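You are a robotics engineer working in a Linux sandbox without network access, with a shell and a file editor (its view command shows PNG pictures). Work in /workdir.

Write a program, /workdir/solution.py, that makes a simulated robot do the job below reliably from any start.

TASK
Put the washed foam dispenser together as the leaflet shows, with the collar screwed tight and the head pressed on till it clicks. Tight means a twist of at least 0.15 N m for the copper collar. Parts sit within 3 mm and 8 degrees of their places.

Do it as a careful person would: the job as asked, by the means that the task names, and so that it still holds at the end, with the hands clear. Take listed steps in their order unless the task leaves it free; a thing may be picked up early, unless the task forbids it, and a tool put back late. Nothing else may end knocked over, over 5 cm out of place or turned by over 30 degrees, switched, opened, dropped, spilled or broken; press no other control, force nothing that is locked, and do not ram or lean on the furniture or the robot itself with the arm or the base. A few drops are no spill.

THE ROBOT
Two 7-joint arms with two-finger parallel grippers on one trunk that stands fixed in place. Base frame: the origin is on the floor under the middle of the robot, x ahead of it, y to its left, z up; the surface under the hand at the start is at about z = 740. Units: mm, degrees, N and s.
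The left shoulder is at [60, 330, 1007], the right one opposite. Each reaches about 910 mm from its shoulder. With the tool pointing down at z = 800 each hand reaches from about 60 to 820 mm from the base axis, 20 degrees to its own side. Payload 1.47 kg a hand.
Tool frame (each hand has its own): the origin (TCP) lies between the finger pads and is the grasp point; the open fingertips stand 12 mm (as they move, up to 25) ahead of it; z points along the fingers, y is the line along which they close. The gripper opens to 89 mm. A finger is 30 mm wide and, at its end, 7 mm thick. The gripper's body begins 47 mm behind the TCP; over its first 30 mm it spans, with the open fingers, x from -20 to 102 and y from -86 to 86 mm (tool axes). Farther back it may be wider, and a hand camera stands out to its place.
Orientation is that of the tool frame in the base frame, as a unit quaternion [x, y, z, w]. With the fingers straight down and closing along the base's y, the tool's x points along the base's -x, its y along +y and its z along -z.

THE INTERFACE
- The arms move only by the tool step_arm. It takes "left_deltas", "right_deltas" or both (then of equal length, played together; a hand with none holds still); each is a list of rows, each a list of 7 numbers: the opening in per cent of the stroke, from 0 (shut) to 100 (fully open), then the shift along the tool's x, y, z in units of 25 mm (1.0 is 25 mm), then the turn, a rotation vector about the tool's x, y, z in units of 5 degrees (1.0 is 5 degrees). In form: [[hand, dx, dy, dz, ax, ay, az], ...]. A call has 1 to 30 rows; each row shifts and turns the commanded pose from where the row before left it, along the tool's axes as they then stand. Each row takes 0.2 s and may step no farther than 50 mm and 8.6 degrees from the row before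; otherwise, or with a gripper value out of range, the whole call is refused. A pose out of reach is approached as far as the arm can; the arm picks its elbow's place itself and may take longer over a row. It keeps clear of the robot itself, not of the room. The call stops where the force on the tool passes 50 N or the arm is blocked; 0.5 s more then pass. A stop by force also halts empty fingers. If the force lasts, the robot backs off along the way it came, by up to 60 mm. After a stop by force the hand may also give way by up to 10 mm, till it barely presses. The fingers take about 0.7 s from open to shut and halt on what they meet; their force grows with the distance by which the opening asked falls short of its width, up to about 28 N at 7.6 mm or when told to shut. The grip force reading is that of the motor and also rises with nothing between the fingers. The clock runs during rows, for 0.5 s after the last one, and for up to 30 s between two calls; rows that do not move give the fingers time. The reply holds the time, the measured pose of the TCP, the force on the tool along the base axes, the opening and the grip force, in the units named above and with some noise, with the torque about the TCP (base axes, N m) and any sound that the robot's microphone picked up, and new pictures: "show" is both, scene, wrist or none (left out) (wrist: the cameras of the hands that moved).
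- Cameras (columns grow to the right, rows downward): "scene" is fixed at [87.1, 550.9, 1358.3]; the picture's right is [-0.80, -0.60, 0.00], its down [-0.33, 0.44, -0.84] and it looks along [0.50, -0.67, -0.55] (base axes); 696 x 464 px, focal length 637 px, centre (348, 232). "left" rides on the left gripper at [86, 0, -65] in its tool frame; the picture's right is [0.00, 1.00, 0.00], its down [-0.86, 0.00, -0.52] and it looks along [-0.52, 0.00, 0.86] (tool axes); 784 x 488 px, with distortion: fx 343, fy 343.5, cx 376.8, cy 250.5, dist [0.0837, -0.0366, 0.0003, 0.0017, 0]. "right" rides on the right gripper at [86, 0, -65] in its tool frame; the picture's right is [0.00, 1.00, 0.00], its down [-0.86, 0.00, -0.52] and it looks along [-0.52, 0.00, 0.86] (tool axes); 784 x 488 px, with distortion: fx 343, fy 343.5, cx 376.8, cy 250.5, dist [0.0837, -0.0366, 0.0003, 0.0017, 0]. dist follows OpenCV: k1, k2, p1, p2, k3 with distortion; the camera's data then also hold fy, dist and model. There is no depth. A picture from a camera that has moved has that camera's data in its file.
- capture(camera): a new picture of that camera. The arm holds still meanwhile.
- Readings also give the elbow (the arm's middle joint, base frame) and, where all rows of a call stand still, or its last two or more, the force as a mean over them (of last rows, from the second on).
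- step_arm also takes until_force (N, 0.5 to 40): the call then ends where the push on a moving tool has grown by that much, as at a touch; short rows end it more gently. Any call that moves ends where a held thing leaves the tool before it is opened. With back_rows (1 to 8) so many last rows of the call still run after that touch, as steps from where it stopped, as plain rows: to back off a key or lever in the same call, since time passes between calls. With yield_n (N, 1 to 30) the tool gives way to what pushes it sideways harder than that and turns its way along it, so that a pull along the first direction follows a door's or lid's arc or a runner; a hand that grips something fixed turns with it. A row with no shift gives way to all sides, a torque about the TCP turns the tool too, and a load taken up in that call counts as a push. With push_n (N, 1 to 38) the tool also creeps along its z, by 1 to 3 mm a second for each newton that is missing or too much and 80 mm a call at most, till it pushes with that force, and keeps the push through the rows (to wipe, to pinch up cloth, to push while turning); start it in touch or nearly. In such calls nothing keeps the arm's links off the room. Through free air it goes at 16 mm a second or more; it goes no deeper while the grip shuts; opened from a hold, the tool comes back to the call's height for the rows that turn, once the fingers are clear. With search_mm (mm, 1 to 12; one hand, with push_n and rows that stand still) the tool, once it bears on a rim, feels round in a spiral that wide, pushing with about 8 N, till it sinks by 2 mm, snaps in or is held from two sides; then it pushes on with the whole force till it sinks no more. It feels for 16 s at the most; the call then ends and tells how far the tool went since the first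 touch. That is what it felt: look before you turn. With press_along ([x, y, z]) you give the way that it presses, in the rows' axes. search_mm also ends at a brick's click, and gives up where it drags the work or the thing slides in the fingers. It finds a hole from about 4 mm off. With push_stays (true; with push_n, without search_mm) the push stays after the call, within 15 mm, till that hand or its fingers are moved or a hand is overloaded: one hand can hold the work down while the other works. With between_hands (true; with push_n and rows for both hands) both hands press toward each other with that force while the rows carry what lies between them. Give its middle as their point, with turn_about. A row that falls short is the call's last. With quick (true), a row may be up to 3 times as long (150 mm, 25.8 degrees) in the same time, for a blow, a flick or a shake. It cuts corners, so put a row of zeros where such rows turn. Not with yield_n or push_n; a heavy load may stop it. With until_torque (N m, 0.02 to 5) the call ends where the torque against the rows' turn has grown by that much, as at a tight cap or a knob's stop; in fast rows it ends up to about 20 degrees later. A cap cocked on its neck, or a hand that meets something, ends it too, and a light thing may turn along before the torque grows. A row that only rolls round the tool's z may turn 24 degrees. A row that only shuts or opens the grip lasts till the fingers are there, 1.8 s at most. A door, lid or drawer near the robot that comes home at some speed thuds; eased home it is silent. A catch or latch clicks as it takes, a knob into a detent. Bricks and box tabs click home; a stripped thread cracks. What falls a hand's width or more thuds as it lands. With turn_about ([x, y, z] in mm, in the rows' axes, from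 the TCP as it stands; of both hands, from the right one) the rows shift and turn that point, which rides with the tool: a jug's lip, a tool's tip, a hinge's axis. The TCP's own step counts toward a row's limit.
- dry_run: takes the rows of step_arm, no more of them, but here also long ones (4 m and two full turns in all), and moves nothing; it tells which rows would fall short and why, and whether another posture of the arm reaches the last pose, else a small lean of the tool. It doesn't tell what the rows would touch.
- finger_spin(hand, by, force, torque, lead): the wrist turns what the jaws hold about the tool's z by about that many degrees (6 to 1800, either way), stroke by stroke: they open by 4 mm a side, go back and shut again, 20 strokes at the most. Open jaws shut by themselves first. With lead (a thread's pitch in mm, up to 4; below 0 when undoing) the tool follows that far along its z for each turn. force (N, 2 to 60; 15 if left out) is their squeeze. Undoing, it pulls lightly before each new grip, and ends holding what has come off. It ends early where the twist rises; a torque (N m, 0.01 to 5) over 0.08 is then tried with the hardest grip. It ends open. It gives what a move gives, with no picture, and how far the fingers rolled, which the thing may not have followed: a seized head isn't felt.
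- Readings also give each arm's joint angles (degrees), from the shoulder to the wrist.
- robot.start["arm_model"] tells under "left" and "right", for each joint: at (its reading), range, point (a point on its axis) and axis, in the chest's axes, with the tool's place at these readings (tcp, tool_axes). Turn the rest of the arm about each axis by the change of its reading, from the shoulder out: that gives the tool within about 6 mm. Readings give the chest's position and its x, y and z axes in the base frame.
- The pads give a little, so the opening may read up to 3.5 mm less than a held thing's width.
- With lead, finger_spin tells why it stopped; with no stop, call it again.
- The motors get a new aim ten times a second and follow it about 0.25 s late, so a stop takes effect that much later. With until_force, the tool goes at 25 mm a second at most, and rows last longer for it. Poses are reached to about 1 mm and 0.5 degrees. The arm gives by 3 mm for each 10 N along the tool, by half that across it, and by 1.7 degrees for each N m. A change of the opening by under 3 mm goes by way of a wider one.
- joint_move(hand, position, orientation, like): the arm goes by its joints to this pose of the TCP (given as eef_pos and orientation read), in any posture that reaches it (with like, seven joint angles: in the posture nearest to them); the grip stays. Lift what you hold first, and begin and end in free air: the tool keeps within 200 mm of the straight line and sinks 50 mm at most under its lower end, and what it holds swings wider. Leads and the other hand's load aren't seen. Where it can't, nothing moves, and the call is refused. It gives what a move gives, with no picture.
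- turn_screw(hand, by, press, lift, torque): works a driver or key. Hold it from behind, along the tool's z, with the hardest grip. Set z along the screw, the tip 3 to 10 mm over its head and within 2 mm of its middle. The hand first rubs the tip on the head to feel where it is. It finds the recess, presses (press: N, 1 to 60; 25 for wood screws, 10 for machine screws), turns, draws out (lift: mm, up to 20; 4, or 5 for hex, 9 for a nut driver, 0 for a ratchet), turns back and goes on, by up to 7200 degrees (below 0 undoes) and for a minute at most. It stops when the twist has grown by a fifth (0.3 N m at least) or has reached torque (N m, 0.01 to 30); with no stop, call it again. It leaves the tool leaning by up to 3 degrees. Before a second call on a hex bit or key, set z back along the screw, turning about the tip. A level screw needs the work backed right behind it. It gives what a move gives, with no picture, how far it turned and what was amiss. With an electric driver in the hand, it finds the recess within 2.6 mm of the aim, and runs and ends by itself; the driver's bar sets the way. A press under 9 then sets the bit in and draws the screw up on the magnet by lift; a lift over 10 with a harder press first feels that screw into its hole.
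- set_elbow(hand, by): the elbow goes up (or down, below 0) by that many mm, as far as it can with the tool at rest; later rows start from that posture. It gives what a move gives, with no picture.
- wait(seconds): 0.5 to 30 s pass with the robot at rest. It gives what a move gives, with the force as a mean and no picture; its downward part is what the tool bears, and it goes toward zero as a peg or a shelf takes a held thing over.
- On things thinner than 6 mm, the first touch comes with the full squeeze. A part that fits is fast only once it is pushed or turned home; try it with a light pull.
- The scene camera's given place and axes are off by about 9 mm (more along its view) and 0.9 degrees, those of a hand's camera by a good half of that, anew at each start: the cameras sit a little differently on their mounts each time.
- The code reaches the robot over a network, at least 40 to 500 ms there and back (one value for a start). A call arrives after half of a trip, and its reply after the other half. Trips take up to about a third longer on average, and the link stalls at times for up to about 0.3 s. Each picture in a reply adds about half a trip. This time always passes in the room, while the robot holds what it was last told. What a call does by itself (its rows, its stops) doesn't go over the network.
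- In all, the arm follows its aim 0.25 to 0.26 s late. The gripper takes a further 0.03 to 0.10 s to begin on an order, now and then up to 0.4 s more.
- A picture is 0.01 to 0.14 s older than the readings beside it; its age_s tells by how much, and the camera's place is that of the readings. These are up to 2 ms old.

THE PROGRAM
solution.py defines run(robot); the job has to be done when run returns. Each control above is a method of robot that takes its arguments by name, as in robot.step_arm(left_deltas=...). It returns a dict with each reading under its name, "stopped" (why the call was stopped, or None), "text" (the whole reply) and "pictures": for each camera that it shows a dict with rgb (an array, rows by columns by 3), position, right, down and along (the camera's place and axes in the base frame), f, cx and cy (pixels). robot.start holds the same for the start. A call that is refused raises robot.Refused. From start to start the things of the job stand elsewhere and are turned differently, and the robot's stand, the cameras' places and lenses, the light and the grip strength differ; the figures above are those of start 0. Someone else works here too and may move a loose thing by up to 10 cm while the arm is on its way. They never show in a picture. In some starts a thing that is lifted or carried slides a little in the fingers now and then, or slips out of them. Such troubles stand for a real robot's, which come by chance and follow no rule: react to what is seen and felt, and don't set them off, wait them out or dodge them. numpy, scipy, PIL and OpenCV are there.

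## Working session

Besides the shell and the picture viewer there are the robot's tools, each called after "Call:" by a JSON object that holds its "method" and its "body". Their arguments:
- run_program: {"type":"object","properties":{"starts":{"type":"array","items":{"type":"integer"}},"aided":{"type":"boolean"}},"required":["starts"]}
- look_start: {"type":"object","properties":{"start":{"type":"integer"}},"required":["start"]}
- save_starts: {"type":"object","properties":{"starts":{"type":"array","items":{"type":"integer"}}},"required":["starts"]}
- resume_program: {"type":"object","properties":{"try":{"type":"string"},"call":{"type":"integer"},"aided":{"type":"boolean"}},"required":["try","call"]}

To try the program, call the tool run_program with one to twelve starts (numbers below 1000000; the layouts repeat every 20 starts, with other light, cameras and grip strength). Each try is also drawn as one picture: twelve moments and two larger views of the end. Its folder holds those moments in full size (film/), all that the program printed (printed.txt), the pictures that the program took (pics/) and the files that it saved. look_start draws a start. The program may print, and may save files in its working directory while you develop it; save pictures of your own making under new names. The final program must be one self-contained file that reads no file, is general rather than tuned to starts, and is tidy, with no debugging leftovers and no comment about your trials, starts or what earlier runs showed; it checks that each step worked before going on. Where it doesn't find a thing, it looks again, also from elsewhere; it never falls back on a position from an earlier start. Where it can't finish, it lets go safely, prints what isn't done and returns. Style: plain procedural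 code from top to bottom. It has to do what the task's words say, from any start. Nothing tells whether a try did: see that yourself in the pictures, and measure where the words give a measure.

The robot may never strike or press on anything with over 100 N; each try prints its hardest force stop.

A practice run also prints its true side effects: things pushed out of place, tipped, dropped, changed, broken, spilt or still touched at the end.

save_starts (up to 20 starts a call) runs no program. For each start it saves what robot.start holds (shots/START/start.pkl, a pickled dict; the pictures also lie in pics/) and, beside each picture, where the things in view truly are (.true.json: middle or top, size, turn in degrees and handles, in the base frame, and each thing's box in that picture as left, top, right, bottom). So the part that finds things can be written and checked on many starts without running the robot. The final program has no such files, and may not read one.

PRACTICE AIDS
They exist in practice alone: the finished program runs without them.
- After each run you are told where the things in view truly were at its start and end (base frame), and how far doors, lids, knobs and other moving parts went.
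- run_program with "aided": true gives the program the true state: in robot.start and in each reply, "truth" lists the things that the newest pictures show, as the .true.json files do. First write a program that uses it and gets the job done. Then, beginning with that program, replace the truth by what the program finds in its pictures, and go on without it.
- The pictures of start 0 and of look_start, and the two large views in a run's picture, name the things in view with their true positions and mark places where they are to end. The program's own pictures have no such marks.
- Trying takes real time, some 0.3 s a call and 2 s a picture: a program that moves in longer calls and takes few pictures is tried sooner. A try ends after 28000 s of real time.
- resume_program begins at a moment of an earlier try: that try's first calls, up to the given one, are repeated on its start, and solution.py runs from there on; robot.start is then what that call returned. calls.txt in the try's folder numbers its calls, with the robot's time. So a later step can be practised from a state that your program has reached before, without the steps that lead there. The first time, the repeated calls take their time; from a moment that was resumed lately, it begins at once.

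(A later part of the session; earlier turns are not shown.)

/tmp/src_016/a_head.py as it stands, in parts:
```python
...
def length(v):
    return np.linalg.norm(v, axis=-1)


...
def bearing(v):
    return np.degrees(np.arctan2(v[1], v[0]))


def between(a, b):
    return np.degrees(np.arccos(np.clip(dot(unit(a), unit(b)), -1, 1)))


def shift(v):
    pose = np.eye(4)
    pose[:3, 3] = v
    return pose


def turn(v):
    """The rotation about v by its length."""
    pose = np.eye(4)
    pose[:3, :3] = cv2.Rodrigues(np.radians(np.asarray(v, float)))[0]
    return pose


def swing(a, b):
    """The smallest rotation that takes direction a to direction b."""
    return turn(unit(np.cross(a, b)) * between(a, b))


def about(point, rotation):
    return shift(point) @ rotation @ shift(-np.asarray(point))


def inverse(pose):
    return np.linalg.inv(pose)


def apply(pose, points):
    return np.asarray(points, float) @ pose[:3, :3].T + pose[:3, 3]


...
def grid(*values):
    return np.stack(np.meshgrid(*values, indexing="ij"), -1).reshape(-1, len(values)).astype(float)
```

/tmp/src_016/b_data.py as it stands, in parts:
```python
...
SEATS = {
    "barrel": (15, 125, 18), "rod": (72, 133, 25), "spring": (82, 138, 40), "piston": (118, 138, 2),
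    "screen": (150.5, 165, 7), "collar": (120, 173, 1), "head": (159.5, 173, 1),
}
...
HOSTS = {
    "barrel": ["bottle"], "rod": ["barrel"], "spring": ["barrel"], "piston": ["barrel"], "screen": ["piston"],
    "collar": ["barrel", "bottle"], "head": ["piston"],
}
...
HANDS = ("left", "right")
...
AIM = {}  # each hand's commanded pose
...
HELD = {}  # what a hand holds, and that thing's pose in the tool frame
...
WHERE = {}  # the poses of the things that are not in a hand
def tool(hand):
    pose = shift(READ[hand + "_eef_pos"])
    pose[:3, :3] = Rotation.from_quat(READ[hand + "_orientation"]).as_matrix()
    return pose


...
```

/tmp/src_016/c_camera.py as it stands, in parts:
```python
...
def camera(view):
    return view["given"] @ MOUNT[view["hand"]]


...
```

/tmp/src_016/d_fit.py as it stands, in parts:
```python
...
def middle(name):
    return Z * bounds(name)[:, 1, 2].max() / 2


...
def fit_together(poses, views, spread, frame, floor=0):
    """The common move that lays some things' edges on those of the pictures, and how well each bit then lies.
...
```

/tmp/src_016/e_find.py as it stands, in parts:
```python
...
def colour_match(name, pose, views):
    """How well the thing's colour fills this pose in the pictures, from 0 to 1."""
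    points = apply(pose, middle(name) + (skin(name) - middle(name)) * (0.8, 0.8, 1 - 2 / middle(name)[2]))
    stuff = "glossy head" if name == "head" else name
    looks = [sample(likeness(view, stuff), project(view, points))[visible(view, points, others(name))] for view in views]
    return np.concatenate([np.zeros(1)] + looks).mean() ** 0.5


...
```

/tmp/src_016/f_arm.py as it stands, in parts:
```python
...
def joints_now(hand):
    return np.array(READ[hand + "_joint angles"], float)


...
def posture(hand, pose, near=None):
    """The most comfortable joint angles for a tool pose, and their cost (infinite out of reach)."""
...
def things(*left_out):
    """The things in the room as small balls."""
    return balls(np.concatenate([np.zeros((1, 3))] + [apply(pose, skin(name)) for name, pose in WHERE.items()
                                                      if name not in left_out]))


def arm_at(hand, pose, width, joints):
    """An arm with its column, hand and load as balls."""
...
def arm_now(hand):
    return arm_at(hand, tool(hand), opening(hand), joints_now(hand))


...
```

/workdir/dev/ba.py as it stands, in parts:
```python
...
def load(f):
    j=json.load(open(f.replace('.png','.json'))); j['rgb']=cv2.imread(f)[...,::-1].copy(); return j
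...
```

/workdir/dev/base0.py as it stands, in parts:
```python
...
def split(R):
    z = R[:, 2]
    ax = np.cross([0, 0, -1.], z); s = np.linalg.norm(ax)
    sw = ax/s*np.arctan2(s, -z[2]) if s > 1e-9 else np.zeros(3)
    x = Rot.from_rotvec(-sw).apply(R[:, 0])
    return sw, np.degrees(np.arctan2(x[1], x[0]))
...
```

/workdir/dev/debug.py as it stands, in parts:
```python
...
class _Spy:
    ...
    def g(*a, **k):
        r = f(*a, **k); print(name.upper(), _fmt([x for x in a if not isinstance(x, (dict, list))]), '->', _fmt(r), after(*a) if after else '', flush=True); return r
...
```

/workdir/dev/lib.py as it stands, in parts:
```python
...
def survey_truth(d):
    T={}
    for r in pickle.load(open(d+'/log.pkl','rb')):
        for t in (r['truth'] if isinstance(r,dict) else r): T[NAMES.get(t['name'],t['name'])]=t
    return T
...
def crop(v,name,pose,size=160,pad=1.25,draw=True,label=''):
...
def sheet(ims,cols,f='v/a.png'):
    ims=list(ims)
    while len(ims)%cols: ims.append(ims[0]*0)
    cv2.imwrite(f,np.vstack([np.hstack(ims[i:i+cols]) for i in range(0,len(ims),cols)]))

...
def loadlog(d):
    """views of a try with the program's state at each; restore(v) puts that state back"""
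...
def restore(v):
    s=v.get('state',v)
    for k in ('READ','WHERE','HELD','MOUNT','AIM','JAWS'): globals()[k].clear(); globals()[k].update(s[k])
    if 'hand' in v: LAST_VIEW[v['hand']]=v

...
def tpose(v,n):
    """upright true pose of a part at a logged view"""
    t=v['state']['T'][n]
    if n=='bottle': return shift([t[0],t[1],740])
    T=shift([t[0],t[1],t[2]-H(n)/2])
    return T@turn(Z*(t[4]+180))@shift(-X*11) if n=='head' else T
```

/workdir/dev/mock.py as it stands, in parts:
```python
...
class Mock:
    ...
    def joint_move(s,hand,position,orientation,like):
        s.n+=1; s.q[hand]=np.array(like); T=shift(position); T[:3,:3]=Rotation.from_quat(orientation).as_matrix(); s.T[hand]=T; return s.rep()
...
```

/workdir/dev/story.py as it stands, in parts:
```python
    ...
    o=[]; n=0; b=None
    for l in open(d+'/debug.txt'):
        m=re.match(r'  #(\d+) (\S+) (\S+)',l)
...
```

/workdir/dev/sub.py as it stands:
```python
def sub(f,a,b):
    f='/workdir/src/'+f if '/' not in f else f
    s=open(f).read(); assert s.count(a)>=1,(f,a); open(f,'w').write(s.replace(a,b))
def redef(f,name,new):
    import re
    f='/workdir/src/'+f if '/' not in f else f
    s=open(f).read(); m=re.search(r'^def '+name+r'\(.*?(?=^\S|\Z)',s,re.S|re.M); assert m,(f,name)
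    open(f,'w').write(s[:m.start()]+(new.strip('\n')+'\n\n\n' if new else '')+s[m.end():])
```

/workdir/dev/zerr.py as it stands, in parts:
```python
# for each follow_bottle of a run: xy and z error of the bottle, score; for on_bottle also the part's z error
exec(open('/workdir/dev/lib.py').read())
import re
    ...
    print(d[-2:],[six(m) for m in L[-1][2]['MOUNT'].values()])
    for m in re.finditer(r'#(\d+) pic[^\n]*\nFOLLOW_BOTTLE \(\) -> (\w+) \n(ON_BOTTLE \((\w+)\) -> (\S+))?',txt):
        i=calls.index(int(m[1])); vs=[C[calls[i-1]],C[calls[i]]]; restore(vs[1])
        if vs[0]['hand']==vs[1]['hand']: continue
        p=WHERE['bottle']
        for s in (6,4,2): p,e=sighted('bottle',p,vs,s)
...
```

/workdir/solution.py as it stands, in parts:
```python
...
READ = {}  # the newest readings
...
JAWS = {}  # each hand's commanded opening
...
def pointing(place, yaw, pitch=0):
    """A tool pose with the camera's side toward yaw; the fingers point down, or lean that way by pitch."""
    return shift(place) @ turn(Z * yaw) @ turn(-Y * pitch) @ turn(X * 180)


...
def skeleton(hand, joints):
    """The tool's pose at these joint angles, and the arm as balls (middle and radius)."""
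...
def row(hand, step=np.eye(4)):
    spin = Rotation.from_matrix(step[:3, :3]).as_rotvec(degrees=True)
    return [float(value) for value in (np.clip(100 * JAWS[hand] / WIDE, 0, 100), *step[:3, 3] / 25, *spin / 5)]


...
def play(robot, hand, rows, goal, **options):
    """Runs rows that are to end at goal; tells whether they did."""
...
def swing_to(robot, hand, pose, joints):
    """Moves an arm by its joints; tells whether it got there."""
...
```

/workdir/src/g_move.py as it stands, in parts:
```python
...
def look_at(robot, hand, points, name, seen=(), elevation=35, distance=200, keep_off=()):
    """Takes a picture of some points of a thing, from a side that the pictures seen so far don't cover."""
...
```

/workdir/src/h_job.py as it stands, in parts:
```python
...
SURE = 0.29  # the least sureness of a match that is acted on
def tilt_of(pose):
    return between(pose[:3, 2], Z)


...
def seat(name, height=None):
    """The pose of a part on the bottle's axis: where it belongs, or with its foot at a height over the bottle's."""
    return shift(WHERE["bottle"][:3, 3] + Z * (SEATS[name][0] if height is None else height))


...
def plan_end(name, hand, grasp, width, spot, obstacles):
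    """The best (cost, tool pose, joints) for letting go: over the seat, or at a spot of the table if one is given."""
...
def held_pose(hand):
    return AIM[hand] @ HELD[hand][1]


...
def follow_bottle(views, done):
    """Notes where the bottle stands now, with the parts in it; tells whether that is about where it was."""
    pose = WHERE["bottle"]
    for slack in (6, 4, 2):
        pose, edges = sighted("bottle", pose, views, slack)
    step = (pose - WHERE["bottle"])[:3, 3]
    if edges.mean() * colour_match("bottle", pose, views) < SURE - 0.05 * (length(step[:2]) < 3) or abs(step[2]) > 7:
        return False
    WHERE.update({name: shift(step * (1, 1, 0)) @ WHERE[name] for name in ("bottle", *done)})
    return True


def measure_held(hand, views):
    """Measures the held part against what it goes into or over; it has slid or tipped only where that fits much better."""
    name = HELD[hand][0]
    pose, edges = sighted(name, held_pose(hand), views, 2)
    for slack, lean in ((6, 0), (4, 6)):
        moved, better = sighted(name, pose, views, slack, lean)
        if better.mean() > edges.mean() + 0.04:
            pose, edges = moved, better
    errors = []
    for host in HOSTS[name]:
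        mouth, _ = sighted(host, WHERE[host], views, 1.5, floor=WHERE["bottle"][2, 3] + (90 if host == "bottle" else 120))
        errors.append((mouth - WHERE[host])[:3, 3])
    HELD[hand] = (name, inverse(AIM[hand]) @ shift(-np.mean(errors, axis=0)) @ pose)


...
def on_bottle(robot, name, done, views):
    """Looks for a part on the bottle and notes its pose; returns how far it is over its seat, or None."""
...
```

View /workdir/v/a.png

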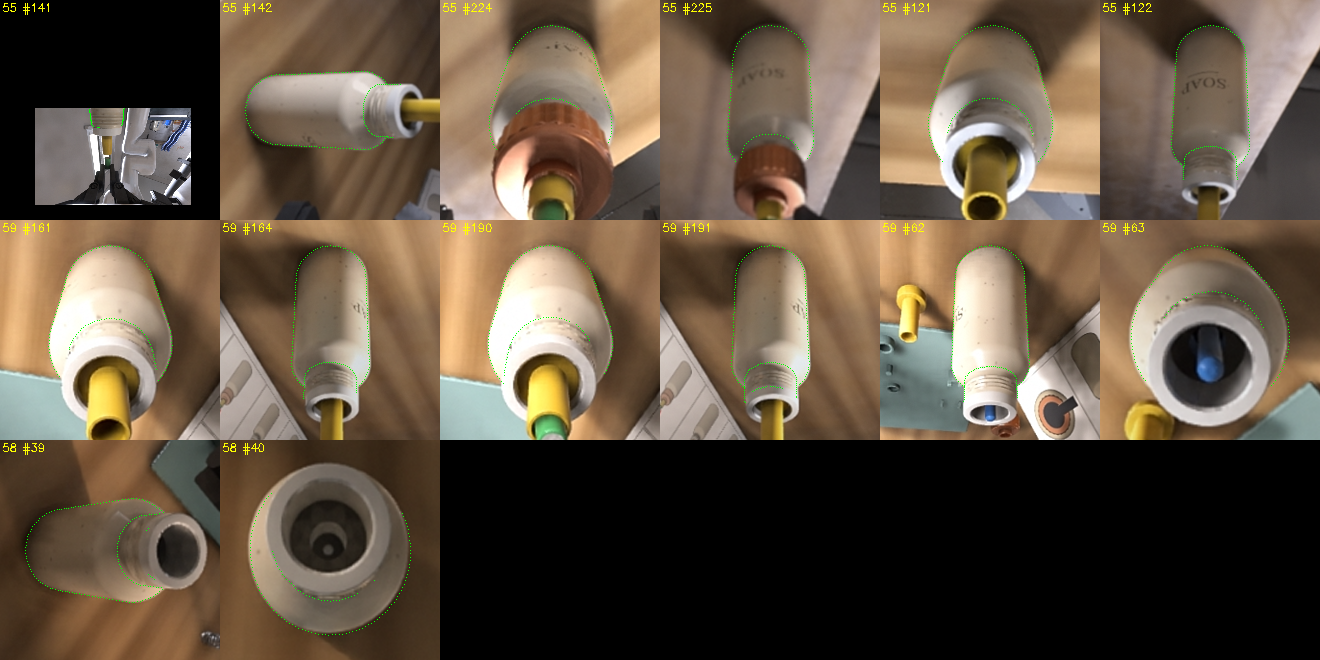

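```bash
cd /workdir && export OMP_NUM_THREADS=1 OPENBLAS_NUM_THREADS=1; cat > dev/ev2.py <<'E'
# ev2.py tag variantfile runs... : hover and on_bottle errors against the truth -> /tmp/ev_tag.pkl
exec(open('/workdir/dev/lib.py').read())
import re
coil_seen=lambda r:True
ORDER=list(SEATS)
if sys.argv[2]!='-': exec(open(sys.argv[2]).read())
_s=sighted; S=[]
def sighted(n,p,vs,*a,**k):
    r=_s(n,p,vs,*a,**k); S.append((n,r[0],r[1])); return r
R=[]; g=np.random.default_rng(0)
for d in sys.argv[3:]:
    if not os.path.exists(d+'/log.pkl'): continue
    V,L=loadlog(d); txt=open(d+'/debug.txt').read(); C={v['call']:v for v in V}; calls=sorted(C); heads=0
    for m in re.finditer(r'#(\d+) pic[^\n]*\nFOLLOW_BOTTLE \(\) -> (\w+) \n(ON_BOTTLE \((\w+)\)|MEASURE_HELD)?',txt):
        i=calls.index(int(m[1])); vs=[C[calls[i-1]],C[calls[i]]]; restore(vs[1]); T=vs[1]['state']['T']
        if vs[0]['hand']==vs[1]['hand'] or not (m[4] or HELD): continue
        n=m[4] or list(HELD.values())[0][0]; done=ORDER[:ORDER.index(n)]; heads+=m[4]=='head'
        if heads>2: break
        t=tpose(vs[1],'bottle'); WHERE['bottle']=shift([*g.normal(size=2),0])@t
        for k in done: WHERE[k]=seat(k,111 if k=='collar' else None)
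        S.clear(); r=dict(run=d[-11:],call=int(m[1]),n=n)
        if m[4]:
            h=on_bottle(None,n,done,vs); r['on']=np.nan if h is None else h-(tpose(vs[1],n)[2,3]-seat(n)[2,3])
        elif follow_bottle(vs,done):
            h=list(HELD)[0]; measure_held(h,vs); c=apply(held_pose(h),middle(n)); tc=apply(tpose(vs[1],n),middle(n))
            r['hov']=np.r_[(c[:2]-WHERE['bottle'][:2,3])-(tc[:2]-np.mean([T[k][:2] for k in HOSTS[n]],0)),c[2]-tc[2]]
        r['b']=(WHERE['bottle']-t)[:2,3]; r['bs']=S[2][2].mean()*colour_match('bottle',S[2][1],vs); R.append(r)
        for v in vs: v['maps'].clear()
pickle.dump(R,open('/tmp/ev_%s.pkl'%sys.argv[1],'wb'))
print(sys.argv[1],len(R),'bottle err',np.percentile([length(r['b']) for r in R],[50,90,99,100]),'score',np.percentile([r['bs'] for r in R],[0,1,5,50]),'rejected',[(r['run'],r['call']) for r in R if 'on' not in r and 'hov' not in r])
for n in ORDER:
    h=np.array([r['hov'] for r in R if r['n']==n and 'hov' in r]); o=np.array([r['on'] for r in R if r['n']==n and 'on' in r])
    print('%-7s xy rms %.2f max %.1f  z %.1f+-%.1f max %.1f | on %.1f+-%.1f [%.1f %.1f] none %d'%(n,np.sqrt((h[:,:2]**2).sum(1).mean()),length(h[:,:2]).max(),h[:,2].mean(),h[:,2].std(),abs(h[:,2]).max(),np.nanmean(o),np.nanstd(o),np.nanmin(o),np.nanmax(o),np.isnan(o).sum()))
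E
cat > /tmp/varA.py <<'E'
def sighted(name, pose, views, slack, lean=0, floor=0, standing=False):
    sides, ups, offsets, edges = [], [], [], []
    for view in views:
        toward = camera(view)[:3, 3] - apply(pose, middle(name) * (1 + (floor > 0)))
        frame = shift(pose[:3, 3]) @ turn(Z * bearing(toward)) @ turn(Y * (between(toward, Z) - 90))
        move, scores = fit_together({name: pose}, [view], (0, slack, slack, lean, 0, 0), frame, floor)
        weight = min(1, len(scores) / 30)
        sides.append(frame[:3, 1] * weight)
        ups.append(frame[:3, 2] * weight * (0.7 if standing else 0.25))
        offsets.append((move @ pose - pose)[:3, :1:-1])
        edges.append(scores)
    rows = np.array(sides + ups)
    seen = np.einsum("ij,ijk->ik", rows, offsets * 2)
    step, tip = np.linalg.lstsq(np.r_[rows, np.diag((0.1, 0.1, 10 if standing else 0.02))], np.r_[seen, np.zeros((3, 2))], rcond=None)[0].T
    return shift(step) @ about(pose[:3, 3], swing(Z, Z + tip * (1, 1, 0))) @ pose, np.concatenate(edges)
def follow_bottle(views, done):
    pose = WHERE["bottle"]
    for slack in (6, 4, 2):
        pose, edges = sighted("bottle", pose, views, slack, standing=True)
    step = (pose - WHERE["bottle"])[:3, 3]
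    if edges.mean() * colour_match("bottle", pose, views) < SURE - 0.05 * (length(step[:2]) < 3):
        return False
    WHERE.update({name: shift(step * (1, 1, 0)) @ WHERE[name] for name in ("bottle", *done)})
    return True
E
(time python3 dev/ev2.py base - runs/016* ) > /tmp/b.txt 2>&1 & python3 dev/ev2.py A /tmp/varA.py runs/016*; wait; cat /tmp/b.txt
```

```text
A 216 bottle err [0.79 1.31 1.68 2.24] score [0.4  0.43 0.45 0.6 ] rejected []
barrel  xy rms 1.80 max 7.2  z -0.5+-0.5 max 1.6 | on 0.2+-0.3 [-0.3 0.8] none 0
rod     xy rms 0.70 max 1.3  z 0.7+-0.6 max 1.7 | on 0.6+-0.4 [0.0 1.3] none 0
/workdir/dev/ev2.py:33: RuntimeWarning: Mean of empty slice
  print('%-7s xy rms %.2f max %.1f  z %.1f+-%.1f max %.1f | on %.1f+-%.1f [%.1f %.1f] none %d'%(n,np.sqrt((h[:,:2]**2).sum(1).mean()),length(h[:,:2]).max(),h[:,2].mean(),h[:,2].std(),abs(h[:,2]).max(),np.nanmean(o),np.nanstd(o),np.nanmin(o),np.nanmax(o),np.isnan(o).sum()))
numpy/lib/_nanfunctions_impl.py:2015: RuntimeWarning: Degrees of freedom <= 0 for slice.
  var = nanvar(a, axis=axis, dtype=dtype, out=out, ddof=ddof,
base 216 bottle err [0.95 1.62 2.09 2.87] score [0.34 0.4  0.43 0.58] rejected [('016_start55', 142)]
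barrel  xy rms 1.07 max 2.8  z 0.1+-2.0 max 7.7 | on 0.0+-0.8 [-2.2 0.8] none 0
rod     xy rms 0.69 max 1.1  z 0.5+-0.6 max 1.6 | on 0.9+-1.2 [0.1 4.6] none 0
Traceback (most recent call last):
  File "/workdir/dev/ev2.py", line 33, in <module>
    print('%-7s xy rms %.2f max %.1f  z %.1f+-%.1f max %.1f | on %.1f+-%.1f [%.1f %.1f] none %d'%(n,np.sqrt((h[:,:2]**2).sum(1).mean()),length(h[:,:2]).max(),h[:,2].mean(),h[:,2].std(),abs(h[:,2]).max(),np.nanmean(o),np.nanstd(o),np.nanmin(o),np.nanmax(o),np.isnan(o).sum()))
                                                                                                                                                                                                                                      ~~~~~~~~~^^^
ValueError: zero-size array to reduction operation fmin which has no identity

real	4m21.432s
user	4m15.610s
sys	0m3.765s/workdir/dev/ev2.py:33: RuntimeWarning: Mean of empty slice
  print('%-7s xy rms %.2f max %.1f  z %.1f+-%.1f max %.1f | on %.1f+-%.1f [%.1f %.1f] none %d'%(n,np.sqrt((h[:,:2]**2).sum(1).mean()),length(h[:,:2]).max(),h[:,2].mean(),h[:,2].std(),abs(h[:,2]).max(),np.nanmean(o),np.nanstd(o),np.nanmin(o),np.nanmax(o),np.isnan(o).sum()))
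numpy/lib/_nanfunctions_impl.py:2015: RuntimeWarning: Degrees of freedom <= 0 for slice.
  var = nanvar(a, axis=axis, dtype=dtype, out=out, ddof=ddof,
Traceback (most recent call last):
  File "/workdir/dev/ev2.py", line 33, in <module>
    print('%-7s xy rms %.2f max %.1f  z %.1f+-%.1f max %.1f | on %.1f+-%.1f [%.1f %.1f] none %d'%(n,np.sqrt((h[:,:2]**2).sum(1).mean()),length(h[:,:2]).max(),h[:,2].mean(),h[:,2].std(),abs(h[:,2]).max(),np.nanmean(o),np.nanstd(o),np.nanmin(o),np.nanmax(o),np.isnan(o).sum()))
                                                                                                                                                                                                                                      ~~~~~~~~~^^^
ValueError: zero-size array to reduction operation fmin which has no identity
```

```bash
cd /workdir && export OMP_NUM_THREADS=1 OPENBLAS_NUM_THREADS=1; python3 - <<'E'
s=open('/workdir/dev/ev2.py').read(); i=s.index("print(sys.argv[1],len(R)")
open('/workdir/dev/ev2.py','w').write(s[:i])
open('/workdir/dev/ev2p.py','w').write('''import pickle,sys,glob,numpy as np
np.set_printoptions(precision=1,suppress=True); length=lambda v:np.linalg.norm(v,axis=-1)
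for tag in sys.argv[1:]:
    R=sum((pickle.load(open(f,'rb')) for f in glob.glob('/tmp/ev_%s.pkl'%tag)),[])
    print(tag,len(R),'bottle err',np.percentile([length(r['b']) for r in R],[50,90,99,100]),'score',100*np.percentile([r['bs'] for r in R],[0,1,5,50]),'rejected',[(r['run'],r['call']) for r in R if 'on' not in r and 'hov' not in r])
    for n in 'barrel rod spring piston screen collar head'.split():
        h=np.array([r['hov'] for r in R if r['n']==n and 'hov' in r]); o=np.array([r['on'] for r in R if r['n']==n and 'on' in r] or [0.])
        print('%-7s xy rms %.2f max %.1f  z %.1f+-%.1f max %.1f | on %.1f+-%.1f [%.1f %.1f] none %d'%(n,np.sqrt((h[:,:2]**2).sum(1).mean()),length(h[:,:2]).max(),h[:,2].mean(),h[:,2].std(),abs(h[:,2]).max(),np.nanmean(o),np.nanstd(o),np.nanmin(o),np.nanmax(o),np.isnan(o).sum()),*['%s#%d%s'%(r['run'][-2:],r['call'],r['hov']) for r in R if r['n']==n and 'hov' in r and (length(r['hov'][:2])>2 or abs(r['hov'][2])>3)][:5])
''')
E
python3 dev/ev2p.py base A
```

```text
base 216 bottle err [1.  1.6 2.1 2.9] score [34.4 40.4 43.3 57.8] rejected [('016_start55', 142)]
barrel  xy rms 1.07 max 2.8  z 0.1+-2.0 max 7.7 | on 0.0+-0.8 [-2.2 0.8] none 0 57#36[-0.8 -2.7 -1.4] 58#30[-0.6 -0.7  7.7] 58#33[-1.4 -1.5  4.5]
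rod     xy rms 0.69 max 1.1  z 0.5+-0.6 max 1.6 | on 0.9+-1.2 [0.1 4.6] none 0
spring  xy rms 0.85 max 1.8  z -0.0+-0.7 max 1.6 | on 0.0+-0.0 [0.0 0.0] none 0
piston  xy rms 0.82 max 1.4  z 0.3+-0.6 max 1.8 | on -0.1+-0.4 [-0.7 0.7] none 0
screen  xy rms 0.95 max 1.6  z -0.1+-3.1 max 6.7 | on -0.5+-0.5 [-1.3 0.3] none 0 50#163[-0.2 -0.5  4.1] 52#200[ 0.9  0.8 -6. ] 52#203[ 0.7 -0.3 -6.3] 56#135[-0.  -0.3 -6.7] 59#206[0.6 0.5 3.4]
collar  xy rms 0.81 max 1.7  z -0.2+-0.8 max 1.8 | on 1.0+-0.6 [-0.5 2.6] none 0
head    xy rms 1.10 max 2.0  z -0.6+-0.7 max 2.2 | on -0.1+-1.1 [-1.7 2.5] none 0 59#339[-0.4 -2.  -0. ]
A 216 bottle err [0.8 1.3 1.7 2.2] score [40.3 42.9 45.2 60.1] rejected []
barrel  xy rms 1.80 max 7.2  z -0.5+-0.5 max 1.6 | on 0.2+-0.3 [-0.3 0.8] none 0 57#33[-2.2 -6.8 -0.3] 57#36[-0.4 -2.2 -1.6]
rod     xy rms 0.70 max 1.3  z 0.7+-0.6 max 1.7 | on 0.6+-0.4 [0.0 1.3] none 0
spring  xy rms 0.77 max 1.5  z -0.2+-1.3 max 5.4 | on 0.0+-0.0 [0.0 0.0] none 0 52#120[ 1.2  0.3 -5.4]
piston  xy rms 0.81 max 1.6  z 0.4+-0.4 max 1.1 | on -0.1+-0.4 [-0.8 0.6] none 0
screen  xy rms 1.71 max 4.9  z -0.2+-2.4 max 6.2 | on -0.6+-0.7 [-2.4 0.1] none 0 50#163[ 2.  -4.5 -0.8] 52#203[ 1.1 -0.4 -4.1] 56#135[-0.1  0.1 -5.1] 59#181[ 0.4  1.2 -4.1] 59#184[ 2.3  4.1 -2.8]
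collar  xy rms 0.73 max 1.6  z -0.3+-0.6 max 1.3 | on 0.9+-0.4 [0.2 2.0] none 0
head    xy rms 1.04 max 2.0  z -0.2+-0.6 max 1.2 | on 0.1+-0.6 [-0.8 1.4] none 0 54#267[-1.4 -1.4  0.9]
```

```bash
cd /workdir && export OMP_NUM_THREADS=1 OPENBLAS_NUM_THREADS=1; sed -i 's/(0.7 if standing else 0.25)/(0.7 if standing else 0.03)/; s/10 if standing else 0.02/10 if standing else 0.004/' /tmp/varA.py; cat > /tmp/z3.py <<'E'
exec(open('/workdir/dev/lib.py').read()); exec(open('/tmp/varA.py').read())
np.set_printoptions(precision=1); ORDER=list(SEATS)
_s=sighted
def sighted(n,p,vs,*a,**k):
    r=_s(n,p,vs,*a,**k)
    if n!='bottle' or not k.get('standing'): print('   ',n,a,(r[0]-p)[:3,3],'%.2f'%r[1].mean(),len(r[1]),'t%.1f'%tilt_of(r[0]))
    return r
ims=[]
for r,cs in (('52',(200,203)),('56',(135,)),('50',(163,)),('57',(33,36))):
    V,L=loadlog('/workdir/runs/016_start'+r); C={v['call']:v for v in V}; calls=sorted(C)
    for c in cs:
        i=calls.index(c); vs=[C[calls[i-1]],C[c]]; restore(vs[1]); h=list(HELD)[0]; n=HELD[h][0]
        print(r,c,'prior',(held_pose(h)-tpose(vs[1],n))[:3,3],vs[1]['state']['T'][n]); follow_bottle(vs,ORDER[:ORDER.index(n)]); measure_held(h,vs)
        for v in vs: ims.append(crop(v,n,held_pose(h),220,1.8 if n=='screen' else 1.1,label='%s #%d'%(r,v['call'])))
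sheet(ims,6)
E
python3 /tmp/z3.py
```

```text
52 200 prior [ 0.1  0.4 -1. ] (381, 273, 939, 0, '')
    screen (2,) [-0.4 -0.   1.3] 0.52 66 t0.0
    screen (6, 0) [-0.5  0.8 -6.1] 0.50 88 t0.0
    screen (4, 6) [ 0.  -0.4 -5.3] 0.49 90 t0.6
    piston (1.5,) [ 0.4 -0.1 -1.5] 0.60 238 t0.0
52 203 prior [-1.3  0.3 -6. ] (382, 274, 930, 0, '')
    screen (2,) [ 0.6 -1.3 -0.5] 0.40 81 t0.0
    screen (6, 0) [0.2 0.7 1.2] 0.53 80 t0.0
    screen (4, 6) [ 0.1 -0.1  0.3] 0.50 78 t0.9
    piston (1.5,) [ 0.5  0.  -1.2] 0.58 200 t0.0
56 135 prior [-0.4  1.5  1. ] (409, 131, 923, 1, '')
    screen (2,) [ 0.  -1.6 -1. ] 0.50 65 t0.0
    screen (6, 0) [-0.   0.  -6.4] 0.55 73 t0.0
    screen (4, 6) [-1.   1.3 -2.4] 0.54 55 t3.4
    piston (1.5,) [ 0.5 -0.4 -1.2] 0.60 179 t0.0
50 163 prior [-0.2 -0.6  0. ] (555, 315, 938, 1, '')
    screen (2,) [ 0.1 -0.3  1.4] 0.46 75 t0.0
    screen (6, 0) [-0.3  0.1 -7.1] 0.51 86 t0.0
    screen (4, 6) [-0.6  1.5  1. ] 0.49 86 t0.1
    piston (1.5,) [-0.7 -0.4 -1.8] 0.62 244 t0.0
57 33 prior [-1.4 -0.5  2. ] (304, 241, 944, 1, '')
    barrel (2,) [ 1.1 -1.6 -0.8] 0.35 658 t0.0
    barrel (6, 0) [-0.6 -3.6 -0.7] 0.39 625 t0.0
    barrel (4, 6) [ 1.   5.3 -1.6] 0.39 630 t2.1
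    bottle (1.5,) [ 0.1 -0.   0.7] 0.59 152 t0.0
57 36 prior [ 2.2 -1.7 -2. ] (301, 242, 863, 1, '')
    barrel (2,) [-2.1 -1.8  1.9] 0.35 370 t0.0
    barrel (6, 0) [0.2 0.2 0.1] 0.39 389 t0.0
    barrel (4, 6) [ 1.7  3.3 -1.2] 0.40 389 t2.5
    bottle (1.5,) [ 0.1 -0.   0.3] 0.41 279 t0.0
```

View /workdir/v/a.png

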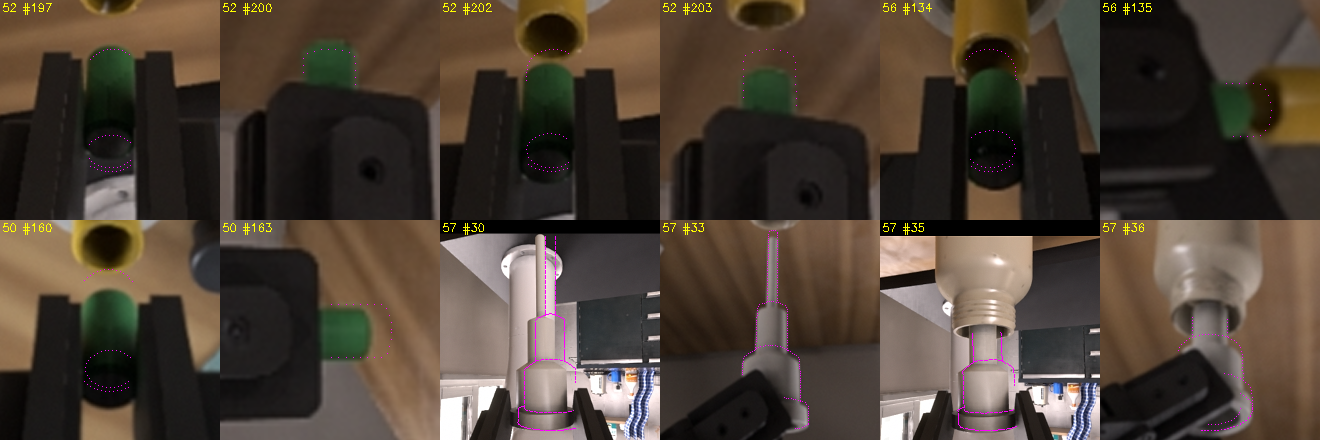

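```bash
cd /workdir && export OMP_NUM_THREADS=1 OPENBLAS_NUM_THREADS=1; python3 - <<'E'
exec(open('/workdir/dev/sub.py').read())
redef('d_fit.py','sighted','''
def sighted(name, pose, views, slack, lean=0, floor=0, standing=False):
    """An upright thing's pose from how far aside and how far up each picture shows it, and how well its edges lie.

    Each picture is fitted by itself, so a camera's error is the same for all things that are near each other.
    How far up it shows tells its height, or its distance where it is known to be standing on the table.
    """
    sides, ups, offsets, edges = [], [], [], []
    for view in views:
        toward = camera(view)[:3, 3] - apply(pose, middle(name) * (1 + (floor > 0)))
        frame = shift(pose[:3, 3]) @ turn(Z * bearing(toward)) @ turn(Y * (between(toward, Z) - 90))
        move, scores = fit_together({name: pose}, [view], (0, slack, slack, lean, 0, 0), frame, floor)
        weight = min(1, len(scores) / 30)
        sides.append(frame[:3, 1] * weight)
        ups.append(frame[:3, 2] * weight * (0.7 if standing else 0.03))
        offsets.append((move @ pose - pose)[:3, 2:])
        edges.append(scores)
    ways = np.r_[sides, ups, np.diag((0.1, 0.1, 10 if standing else 0.004))]
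    seen = np.einsum("ij,ijk->ik", ways, np.r_[offsets, offsets, np.zeros((3, 3, 2))])
    tip, step = np.linalg.lstsq(ways, seen, rcond=None)[0].T
    return shift(step) @ about(pose[:3, 3], swing(Z, Z + tip)) @ pose, np.concatenate(edges)
''')
sub('h_job.py','sighted("bottle", pose, views, slack)','sighted("bottle", pose, views, slack, standing=True)')
sub('h_job.py',' or abs(step[2]) > 7:',':')
sub('h_job.py','edges.mean() + 0.04','edges.mean() + 0.08')
E
python3 dev/ev2.py B15 - runs/015* & python3 dev/ev2.py B16 - runs/016*; wait; python3 dev/ev2p.py B16 B15
```

```text
B16 216 bottle err [0.8 1.3 1.7 2.2] score [40.3 42.9 45.2 60.1] rejected []
barrel  xy rms 1.36 max 3.7  z -0.4+-0.5 max 1.4 | on 0.3+-0.4 [-0.3 0.8] none 0 57#33[-1.7 -3.3  0.5] 57#36[-1.2 -3.3 -0.3]
rod     xy rms 0.70 max 1.2  z 0.7+-0.6 max 1.7 | on 0.6+-0.4 [0.1 1.3] none 0
spring  xy rms 0.83 max 1.9  z 0.0+-0.5 max 0.9 | on 0.0+-0.0 [0.0 0.0] none 0
piston  xy rms 0.81 max 1.6  z 0.4+-0.4 max 1.1 | on -0.1+-0.4 [-0.8 0.6] none 0
screen  xy rms 0.94 max 1.5  z 0.5+-1.9 max 4.2 | on -0.6+-0.7 [-2.3 0.1] none 0 50#163[-0.3 -0.5  3.2] 52#203[ 1.  -0.4 -4.2] 59#184[ 0.8  0.8 -3.8] 59#206[0.4 0.7 3.4] 59#209[ 0.6  0.8 -4.1]
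collar  xy rms 0.67 max 1.3  z -0.3+-0.6 max 1.3 | on 0.9+-0.4 [0.2 2.0] none 0
head    xy rms 1.06 max 2.0  z -0.2+-0.6 max 1.2 | on 0.1+-0.6 [-0.7 1.4] none 0
B15 209 bottle err [1.  1.6 2.2 3.5] score [35.8 37.5 42.  57.8] rejected []
barrel  xy rms 1.05 max 2.5  z -0.4+-0.7 max 1.7 | on 0.3+-0.5 [-0.8 0.8] none 0 47#29[1.2 2.2 1.2] 48#29[-0.8 -2.4 -1.3]
rod     xy rms 0.77 max 1.5  z 0.7+-0.5 max 1.7 | on 0.4+-0.6 [-0.3 1.8] none 0
spring  xy rms 0.85 max 1.4  z -0.2+-0.9 max 2.5 | on 0.0+-0.0 [0.0 0.0] none 0
piston  xy rms 0.64 max 1.2  z -0.2+-2.1 max 9.3 | on -0.3+-0.5 [-1.4 0.2] none 0 45#113[ 0.2 -0.4 -9.3]
screen  xy rms 1.00 max 1.8  z 1.3+-0.9 max 2.6 | on -1.1+-1.0 [-3.3 -0.1] none 0
collar  xy rms 0.95 max 2.1  z -0.2+-0.6 max 1.4 | on 0.7+-0.4 [-0.4 1.5] none 0 45#191[-0.9 -1.9 -0.7]
head    xy rms 0.96 max 1.7  z 0.2+-0.6 max 1.2 | on -0.3+-1.1 [-2.7 1.3] none 0
```

```bash
cd /workdir && export OMP_NUM_THREADS=1 OPENBLAS_NUM_THREADS=1; python3 dev/teval.py moved runs/016_start5[0579] > /tmp/a.txt & python3 dev/teval.py moved runs/015_start4[2679]; wait; cat /tmp/a.txt
```

```text
42 ba+55/+54/+24!/12! ba+51/+50/17!/11! ro+57/+48/+43/21! ro+57/+50/+30!/14! ro+55/+51/+45/7! ro+57/+49/+45/11! sp+54/+45/11!/12! sp+53/+44/16!/11! pi+58/+53/+49/5! pi+57/+56/+46/8! sc+57/+45/+42/19! sc+57/+45/18!/14! co+58/+47/17!/19! co+56/+49/+43/13!
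46 ba+52/+52/+29!/14! ba+47/+47/+39/11! ro+56/+49/19!/15! ro+56/+48/+42/13! sp+55/+52/+44/6! sp+56/+54/+47/15! pi+56/+50/27!/15! pi+54/+47/15!/14! sc+49/+43/13!/11! sc+49/+42/+39/7! co+56/+51/+37!/10! co+56/+51/23!/16! he+47/+37/+36/11! he+46/+35/+32/10!
47 ba+58/+59/+54!/10! ba+51/+50/22!/11! ro+57/+53/+47/11! ro+56/+50/21!/12! sp+63/+45/15!/18! sp+61/+46/+41/15! pi+55/+45/22!/9! pi+55/+45/+45/14! sc+64/+52/+47/9! sc+64/+50/16!/13! co+59/+57/+43/13! co+60/+54/+37/10! he+70/+60/18!/7! he+70/+64/16!/12!
49 ba+53/+53/12!/11! ba+43/+43/+29!/8! ro+54/+46/28!/12! ro+53/+45/+41/9! sp+40/+35/+32/8! sp+40/+35/13!/6! pi+47/+41/19!/7! pi+46/+42/15!/12! sc+43/+37/+33/6! sc+43/+38/10!/10! co+42/+34/+31/11! co+40/+34/+29/9! he+41/+35/10!/8! he+43/+38/13!/7!
50 ba+48/+52/21!/9! ba+53/+53/22!/9! ro+56/+53/+34/13! ro+54/+58/28!/8! sp+61/+50/+43/16! sp+62/+48/22!/12! pi+61/+59/+49/12! pi+61/+61/+52/12! sc+55/+45/+42/13! sc+55/+46/+41/10! co+58/+47/25!/8! co+58/+46/+46/16! he+60/+51/+36/13! he+62/+48/+35/15!
55 ba+50/+50/25!/24! ba+45/+44/+44/10! ro+42/+39/+33/7! ro+43/+42/+34/5! sp+43/+35/+34/12! sp+44/+36/20!/15! pi+49/+43/22!/11! pi+48/+42/+39/11! sc+53/+48/+45/7! sc+60/+52/+49/11! sc+56/+48/20!/15! co+50/+49/20!/16! co+49/+44/17!/16! he+61/+42/+39/6! he+60/+42/+33/18! he+49/+37/22!/12! he+47/+37/+36/8!
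57 ba+62/+63/+64/28! ba+47/+47/12!/8! ro+58/+52/+43/8! ro+58/+54/17!/19! sp+62/+50/+47/11! sp+61/+49/12!/13! pi+57/+53/+47/16! pi+56/+55/15!/4! sc+63/+58/17!/16! sc+63/+59/+50/15! co+63/+51/17!/16! co+63/+52/+57/6! he+72/+65/11!/14! he+74/+70/18!/6!
59 ba+57/+57/+55/7! ba+50/+52/13!/15! ro+50/+40/11!/9! ro+52/+40/15!/7! sp+53/+43/+38/8! sp+53/+42/22!/6! pi+45/+41/+35/6! pi+44/+41/+35/8! sc+53/+40/16!/16! sc+52/+41/+40/12! sc+46/+40/+36/6! sc+47/+39/+34/17! co+50/+45/13!/5! co+49/+44/+41/12! he+60/+43/22!/10! he+61/+44/18!/4!
```

```bash
cd /workdir && export OMP_NUM_THREADS=1 OPENBLAS_NUM_THREADS=1; cat > /tmp/r3.py <<'E'
exec(open('/workdir/dev/lib.py').read())
np.set_printoptions(precision=0)
Q={h:[] for h in HANDS}
for f in glob.glob('/workdir/runs/01[356]*/log.pkl'):
    L=pickle.load(open(f,'rb'))
    for c,h,s in L:
        for k in HANDS: Q[k].append(s['READ'][k+'_joint angles'])
print([j['range'] for j in s['READ']['arm_model']['right']['joints']] if 'joints' in s['READ']['arm_model']['right'] else s['READ']['arm_model']['right'])
for k in HANDS:
    q=np.array(Q[k]); print(k,q.min(0),q.max(0),np.histogram(q[:,6],range(-180,181,20))[0])
q=np.array(Q['right']); g=np.array([40.78,34.05,-0.69,74.9,16.25,56.93,131.]); print(np.unique(q[np.argsort(length(q-g))[:20]].round(),axis=0))
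V,L=loadlog('/workdir/runs/016_start52'); C={v['call']:v for v in V}
restore([v for v in V if v['hand']=='right' and 0<v['call']<111][-1]); restore(C[111])
def try_travel(r,h,p,j): print(p[:3,3],p[:3,2]*100,p[:3,0]*100,j); return False
hand='left'; name='spring'; within=HELD[hand][1]
cost,end,joints=plan_end(name,hand,inverse(within),12.4,None,np.r_[things(),arm_now('right')])
axis = apply(seat(name, SEATS[name][1]), grid([0], [0], (3, 12, 22, 30)))
wd=[arm_at(hand, pose, 58, posture(hand, pose, joints)[0]) for pose in np.linspace(shift(Z * 25) @ AIM[hand], shift(-Z * 10) @ end, 5)]
try: look_at(None,'right',axis,name,[C[111]],35,190,wd)
except RuntimeError: pass
print(joints_now('left'),tool('left')[:3,2]*100)
E
python3 /tmp/r3.py
```

```text
{'at': [64.09, -26.01, -24.31, 113.1, -10.41, 90.85, -138.15], 'range': [[-175.0, 175.0], [-116.0, 118.0], [-175.0, 175.0], [-3.0, 181.0], [-175.0, 175.0], [-95.0, 178.0], [-175.0, 175.0]], 'point': [[60.0, -330.0, 0.0], [60.0, -330.0, 0.0], [3.9, -445.6, 263.3], [42.1, -416.4, 284.3], [305.7, -199.1, 365.6], [305.7, -199.1, 365.6], [362.4, -148.4, 268.6]], 'axis': [[0.0, 0.0, 1.0], [-0.8995, 0.4369, 0.0], [-0.1916, -0.3945, 0.8987], [-0.658, 0.731, 0.1806], [0.745, 0.6669, 0.015], [-0.667, 0.7451, -0.0002], [0.0001, -0.0001, -1.0]], 'slides': [False, False, False, False, False, False, False], 'tcp': [362.4, -148.5, 118.8], 'tool_axes': [[-1.0, 0.0002, -0.0001], [0.0002, 1.0, -0.0001], [0.0001, -0.0001, -1.0]]}
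left [ -49.  -53.  -27.   57.  -75.   40. -146.] [ 76.  55.  87. 154.  82. 143. 152.] [  0  18  48  26  46 153 184 168 182 674 139 100 107 123 100 113 138   0]
right [ -47.  -53.  -49.   50. -140.   24. -154.] [128.  64.  86. 148. 156.  98. 152.] [  0 156 100   6  15  57 183 102  35 763  82  42  60 183 114 199 222   0]
[[ 39.  34.   1.  72.  12.  57. 142.]
 [ 39.  34.   1.  73.  12.  56. 142.]
 [ 39.  35.   1.  74.  12.  54. 142.]
 [ 42.  33.  -0.  79.  14.  52. 141.]
 [ 43.  33.  -2.  79.  15.  52. 140.]
 [ 43.  33.  -2.  80.  15.  52. 140.]
 [ 43.  34.  -2.  80.  15.  50. 140.]
 [ 46.  30.  -1.  79.  15.  56. 134.]
 [ 46.  31.  -1.  77.  15.  57. 134.]
 [ 46.  31.  -1.  79.  16.  56. 134.]
 [ 46.  31.  -0.  81.  16.  53. 134.]
 [ 48.  31.   3.  80.  24.  39. 136.]]
[304. 223. 931.] [ 84.  43. -34.] [ 51. -84.  20.] [  85.   17.   -6.  122. -105.   49. -144.]
[249. 127. 978.] [ 84.  43. -34.] [ 51. -84.  20.] [ 111.   -7.  -24.  143. -100.   57. -149.]
[281. 183. 950.] [ 84.  43. -34.] [ 51. -84.  20.] [  87.    7.   -6.  131. -103.   52. -145.]
[308. 159. 949.] [ 27.  90. -34.] [-91.  35.  20.] [  3.  -0.  58. 138. 156.  30. 120.]
[ 34.  40.   1.  95. -33. 130. -22.] [-50.  86.  -0.]
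```

```bash
cd /workdir && sed -n 156,170p runs/016_start51/calls.txt; cat src/*.py > solution.py; cat >> solution.py <<'E'

def run(robot):
    np.set_printoptions(precision=0,suppress=True)
    READ.update(robot.start); h='right'
    for k in HANDS: AIM[k],JAWS[k]=tool(k),0
    q0=joints_now(h); p0=tool(h); print('start',q0,p0[:3,3])
    G=np.array([[-0.13,-0.99,0.05,559.29],[-0.93,0.14,0.34,152.44],[-0.34,0.,-0.94,1033.9],[0,0,0,1]]); G[:3,:3]=Rotation.from_matrix(G[:3,:3]).as_matrix()
    def go(tag,P,like=True):
        q=posture(h,P)[0]; kw=dict(like=q.tolist()) if like else {}
        try:
            READ.update(robot.joint_move(hand=h,position=P[:3,3].tolist(),orientation=Rotation.from_matrix(P[:3,:3]).as_quat().tolist(),**kw)); print(tag,'ok',q,joints_now(h),READ['time_s']); AIM[h]=tool(h); return True
        except robot.Refused as e: print(tag,'REF',q,e)
    def back():
        print(' back',swing_to(robot,h,p0,q0))
    for tag,P,l in (('plain',G,True),('nolike',G,False),('r-20',G@turn(-Z*20),True),('r-50',G@turn(-Z*50),True),('r+15',G@turn(Z*15),True)):
        if go(tag,P,l): back()
    qs=np.linspace(joints_now(h),posture(h,G)[0],25); ps=[tool(h)]+[skeleton(h,q)[0] for q in qs[1:]]
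    rows=[row(h,inverse(a)@b) for a,b in zip(ps,ps[1:])]
    r=robot.dry_run(right_deltas=rows); print({k:v for k,v in r.items()})
    print(play(robot,h,rows,ps[-1]),joints_now(h),READ['stopped'])
    go('down',shift(-Z*40)@G); back()
    r=robot.dry_run(right_deltas=[[0,1.9,0,0,0,0,0]]*20); print({k:v for k,v in r.items()})
E
```

```text
156 363.3 s step_arm
157 364.7 s step_arm
158 367.0 s step_arm
159 369.3 s joint_move
160 372.7 s joint_move
161 375.0 s joint_move
162 377.8 s joint_move
163 378.9 s joint_move
164 384.8 s step_arm
165 386.1 s step_arm
166 388.3 s step_arm
167 389.8 s step_arm
168 391.4 s step_arm
169 392.7 s step_arm
170 394.7 s joint_move
```

Call:
{"method": "resume_program", "body": {"try": "016_start51", "call": 160}}

```text
start 51: the program ran to its end; ended at 397 s after 13 calls; force stops 0; side effects: fo screen is still touched; picture: runs/017_start51/film.png
truly, at the start (base frame, mm): stoneware dispenser middle [561.0, 162.0, 802.0], turned 129.0 degrees; pump barrel middle [535.0, -39.0, 764.0], turned 91.0 degrees; valve rod middle [455.0, 35.0, 778.0], turned -90.0 degrees; pump spring middle [374.0, -187.0, 758.0], turned 145.0 degrees; pump piston middle [454.0, -267.0, 763.0], turned -178.0 degrees; foam screen middle [488.0, 208.0, 751.0], turned 97.0 degrees; copper collar middle [573.0, -279.0, 756.0], turned -147.0 degrees; foamer head middle [345.0, -97.0, 757.0], turned -91.0 degrees; small silicone mat middle [490.0, -70.0, 753.0], turned -90.0 degrees
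truly, at the end (base frame, mm): stoneware dispenser middle [561.0, 162.0, 802.0], turned 129.0 degrees; pump barrel middle [561.0, 162.0, 814.0], turned 106.0 degrees; valve rod middle [560.0, 162.0, 845.0], turned -73.0 degrees; pump spring middle [561.0, 162.0, 840.0], turned -70.0 degrees; pump piston middle [561.0, 162.0, 881.0], turned -107.0 degrees; foam screen middle [561.0, 159.0, 968.0], turned -154.0 degrees; copper collar middle [573.0, -279.0, 756.0], turned -147.0 degrees; foamer head middle [345.0, -97.0, 757.0], turned -91.0 degrees; foam dispenser leaflet middle [736.0, 51.0, 873.0], turned -89.0 degrees; small silicone mat middle [490.0, -70.0, 753.0], turned -90.0 degrees
start [49. 33. -0. 68. -3. 70. 20.] [508. 164. 999.]
plain REF [ 40.  34.  -0.  65.  14.  67. 134.] it found no way there; nothing moved
nolike ok [ 40.  34.  -0.  65.  14.  67. 134.] [ 59.  37. -33.  64.  36.  72. 125.] 376.0
 back True
r-20 ok [ 40.  34.  -0.  65.  14.  67. 114.] [ 41.  34.  -2.  65.  16.  67. 113.] 382.1
 back True
r-50 ok [40. 34. -0. 65. 14. 67. 84.] [40. 34. -0. 65. 14. 67. 84.] 387.0
 back True
r+15 REF [ 44.  34.  -7.  65.  19.  68. 147.] it found no way there; nothing moved
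{'stopped': None, 'text': 'every row is in reach', 'every row is in reach': '', 'pictures': {}}
True [ 48.  35. -13.  64.  22.  69. 131.] None
down ok [ 39.  33.   2.  72.  14.  60. 133.] [ 39.  34.   2.  71.  14.  61. 133.] 396.8
 back False
{'stopped': None, 'text': 'every row is in reach', 'every row is in reach': '', 'pictures': {}}
```

```bash
cd /workdir && python3 - <<'E'
s=open('solution.py').read(); i=s.index("    for tag,P,l in (('plain'")
open('solution.py','w').write(s[:i]+'''    go('r-50',G@turn(-Z*50)); go('goal',G); back(); go('r-50',G@turn(-Z*50)); back()
    for a in (-10,-5):
        if go(str(a),G@turn(Z*a)): back()
    go('r-50',G@turn(-Z*50)); go('goal',G)
    V=pointing((480,100,1000),0); go('v0',V)
    for y in (150,-30,170,-70,30): go('v%d'%y,pointing((480,100,1000),y))
''')
E
```

```text
(no output)
```

Call:
{"method": "resume_program", "body": {"try": "016_start51", "call": 160}}

```text
start 51: the program ran to its end; ended at 410 s after 15 calls; force stops 0; side effects: fo screen is still touched; picture: runs/018_start51/film.png
truly, at the start (base frame, mm): stoneware dispenser middle [561.0, 162.0, 802.0], turned 129.0 degrees; pump barrel middle [535.0, -39.0, 764.0], turned 91.0 degrees; valve rod middle [455.0, 35.0, 778.0], turned -90.0 degrees; pump spring middle [374.0, -187.0, 758.0], turned 145.0 degrees; pump piston middle [454.0, -267.0, 763.0], turned -178.0 degrees; foam screen middle [488.0, 208.0, 751.0], turned 97.0 degrees; copper collar middle [573.0, -279.0, 756.0], turned -147.0 degrees; foamer head middle [345.0, -97.0, 757.0], turned -91.0 degrees; small silicone mat middle [490.0, -70.0, 753.0], turned -90.0 degrees
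truly, at the end (base frame, mm): stoneware dispenser middle [561.0, 162.0, 802.0], turned 129.0 degrees; pump barrel middle [561.0, 162.0, 814.0], turned 106.0 degrees; valve rod middle [560.0, 162.0, 845.0], turned -73.0 degrees; pump piston middle [561.0, 162.0, 881.0], turned -107.0 degrees; foam screen middle [483.0, 101.0, 973.0], turned -28.0 degrees; copper collar middle [573.0, -279.0, 756.0], turned -147.0 degrees; foamer head middle [345.0, -97.0, 757.0], turned -91.0 degrees; small silicone mat middle [490.0, -70.0, 753.0], turned -90.0 degrees; foam dispenser leaflet middle [736.0, 51.0, 873.0], turned -89.0 degrees
start [49. 33. -0. 68. -3. 70. 20.] [508. 164. 999.]
r-50 ok [40. 34. -0. 65. 14. 67. 84.] [40. 33. -0. 65. 15. 67. 84.] 375.0
goal ok [ 40.  34.  -0.  65.  14.  67. 134.] [ 42.  34.  -3.  64.  16.  67. 133.] 376.9
 back False
r-50 ok [40. 34. -0. 65. 14. 67. 84.] [40. 34.  1. 65. 14. 67. 84.] 379.1
 back True
-10 REF [ 40.  34.  -0.  65.  14.  67. 124.] it found no way there; nothing moved
-5 REF [ 40.  34.  -0.  65.  14.  67. 129.] it found no way there; nothing moved
r-50 ok [40. 34. -0. 65. 14. 67. 84.] [40. 34. -0. 65. 15. 67. 84.] 383.9
goal ok [ 40.  34.  -0.  65.  14.  67. 134.] [ 42.  34.  -3.  64.  16.  67. 133.] 385.8
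v0 ok [45. 26.  1. 77. -1. 77. 46.] [44. 26.  2. 78. -1. 77. 46.] 388.5
v150 ok [  45.   26.    1.   77.   -1.   77. -104.] [  42.   26.    5.   77.   -2.   77. -103.] 392.3
v-30 ok [45. 26.  1. 77. -1. 77. 76.] [47. 26. -2. 78.  1. 77. 75.] 396.7
v170 ok [  45.   26.    1.   77.   -1.   77. -124.] [  41.   26.    6.   77.   -2.   77. -123.] 401.5
v-70 ok [ 45.  26.   1.  77.  -1.  77. 116.] [ 46.  26.  -1.  78.   0.  77. 116.] 407.1
v30 ok [45. 26.  1. 77. -1. 77. 16.] [43. 26.  3. 77. -1. 77. 17.] 410.0
```

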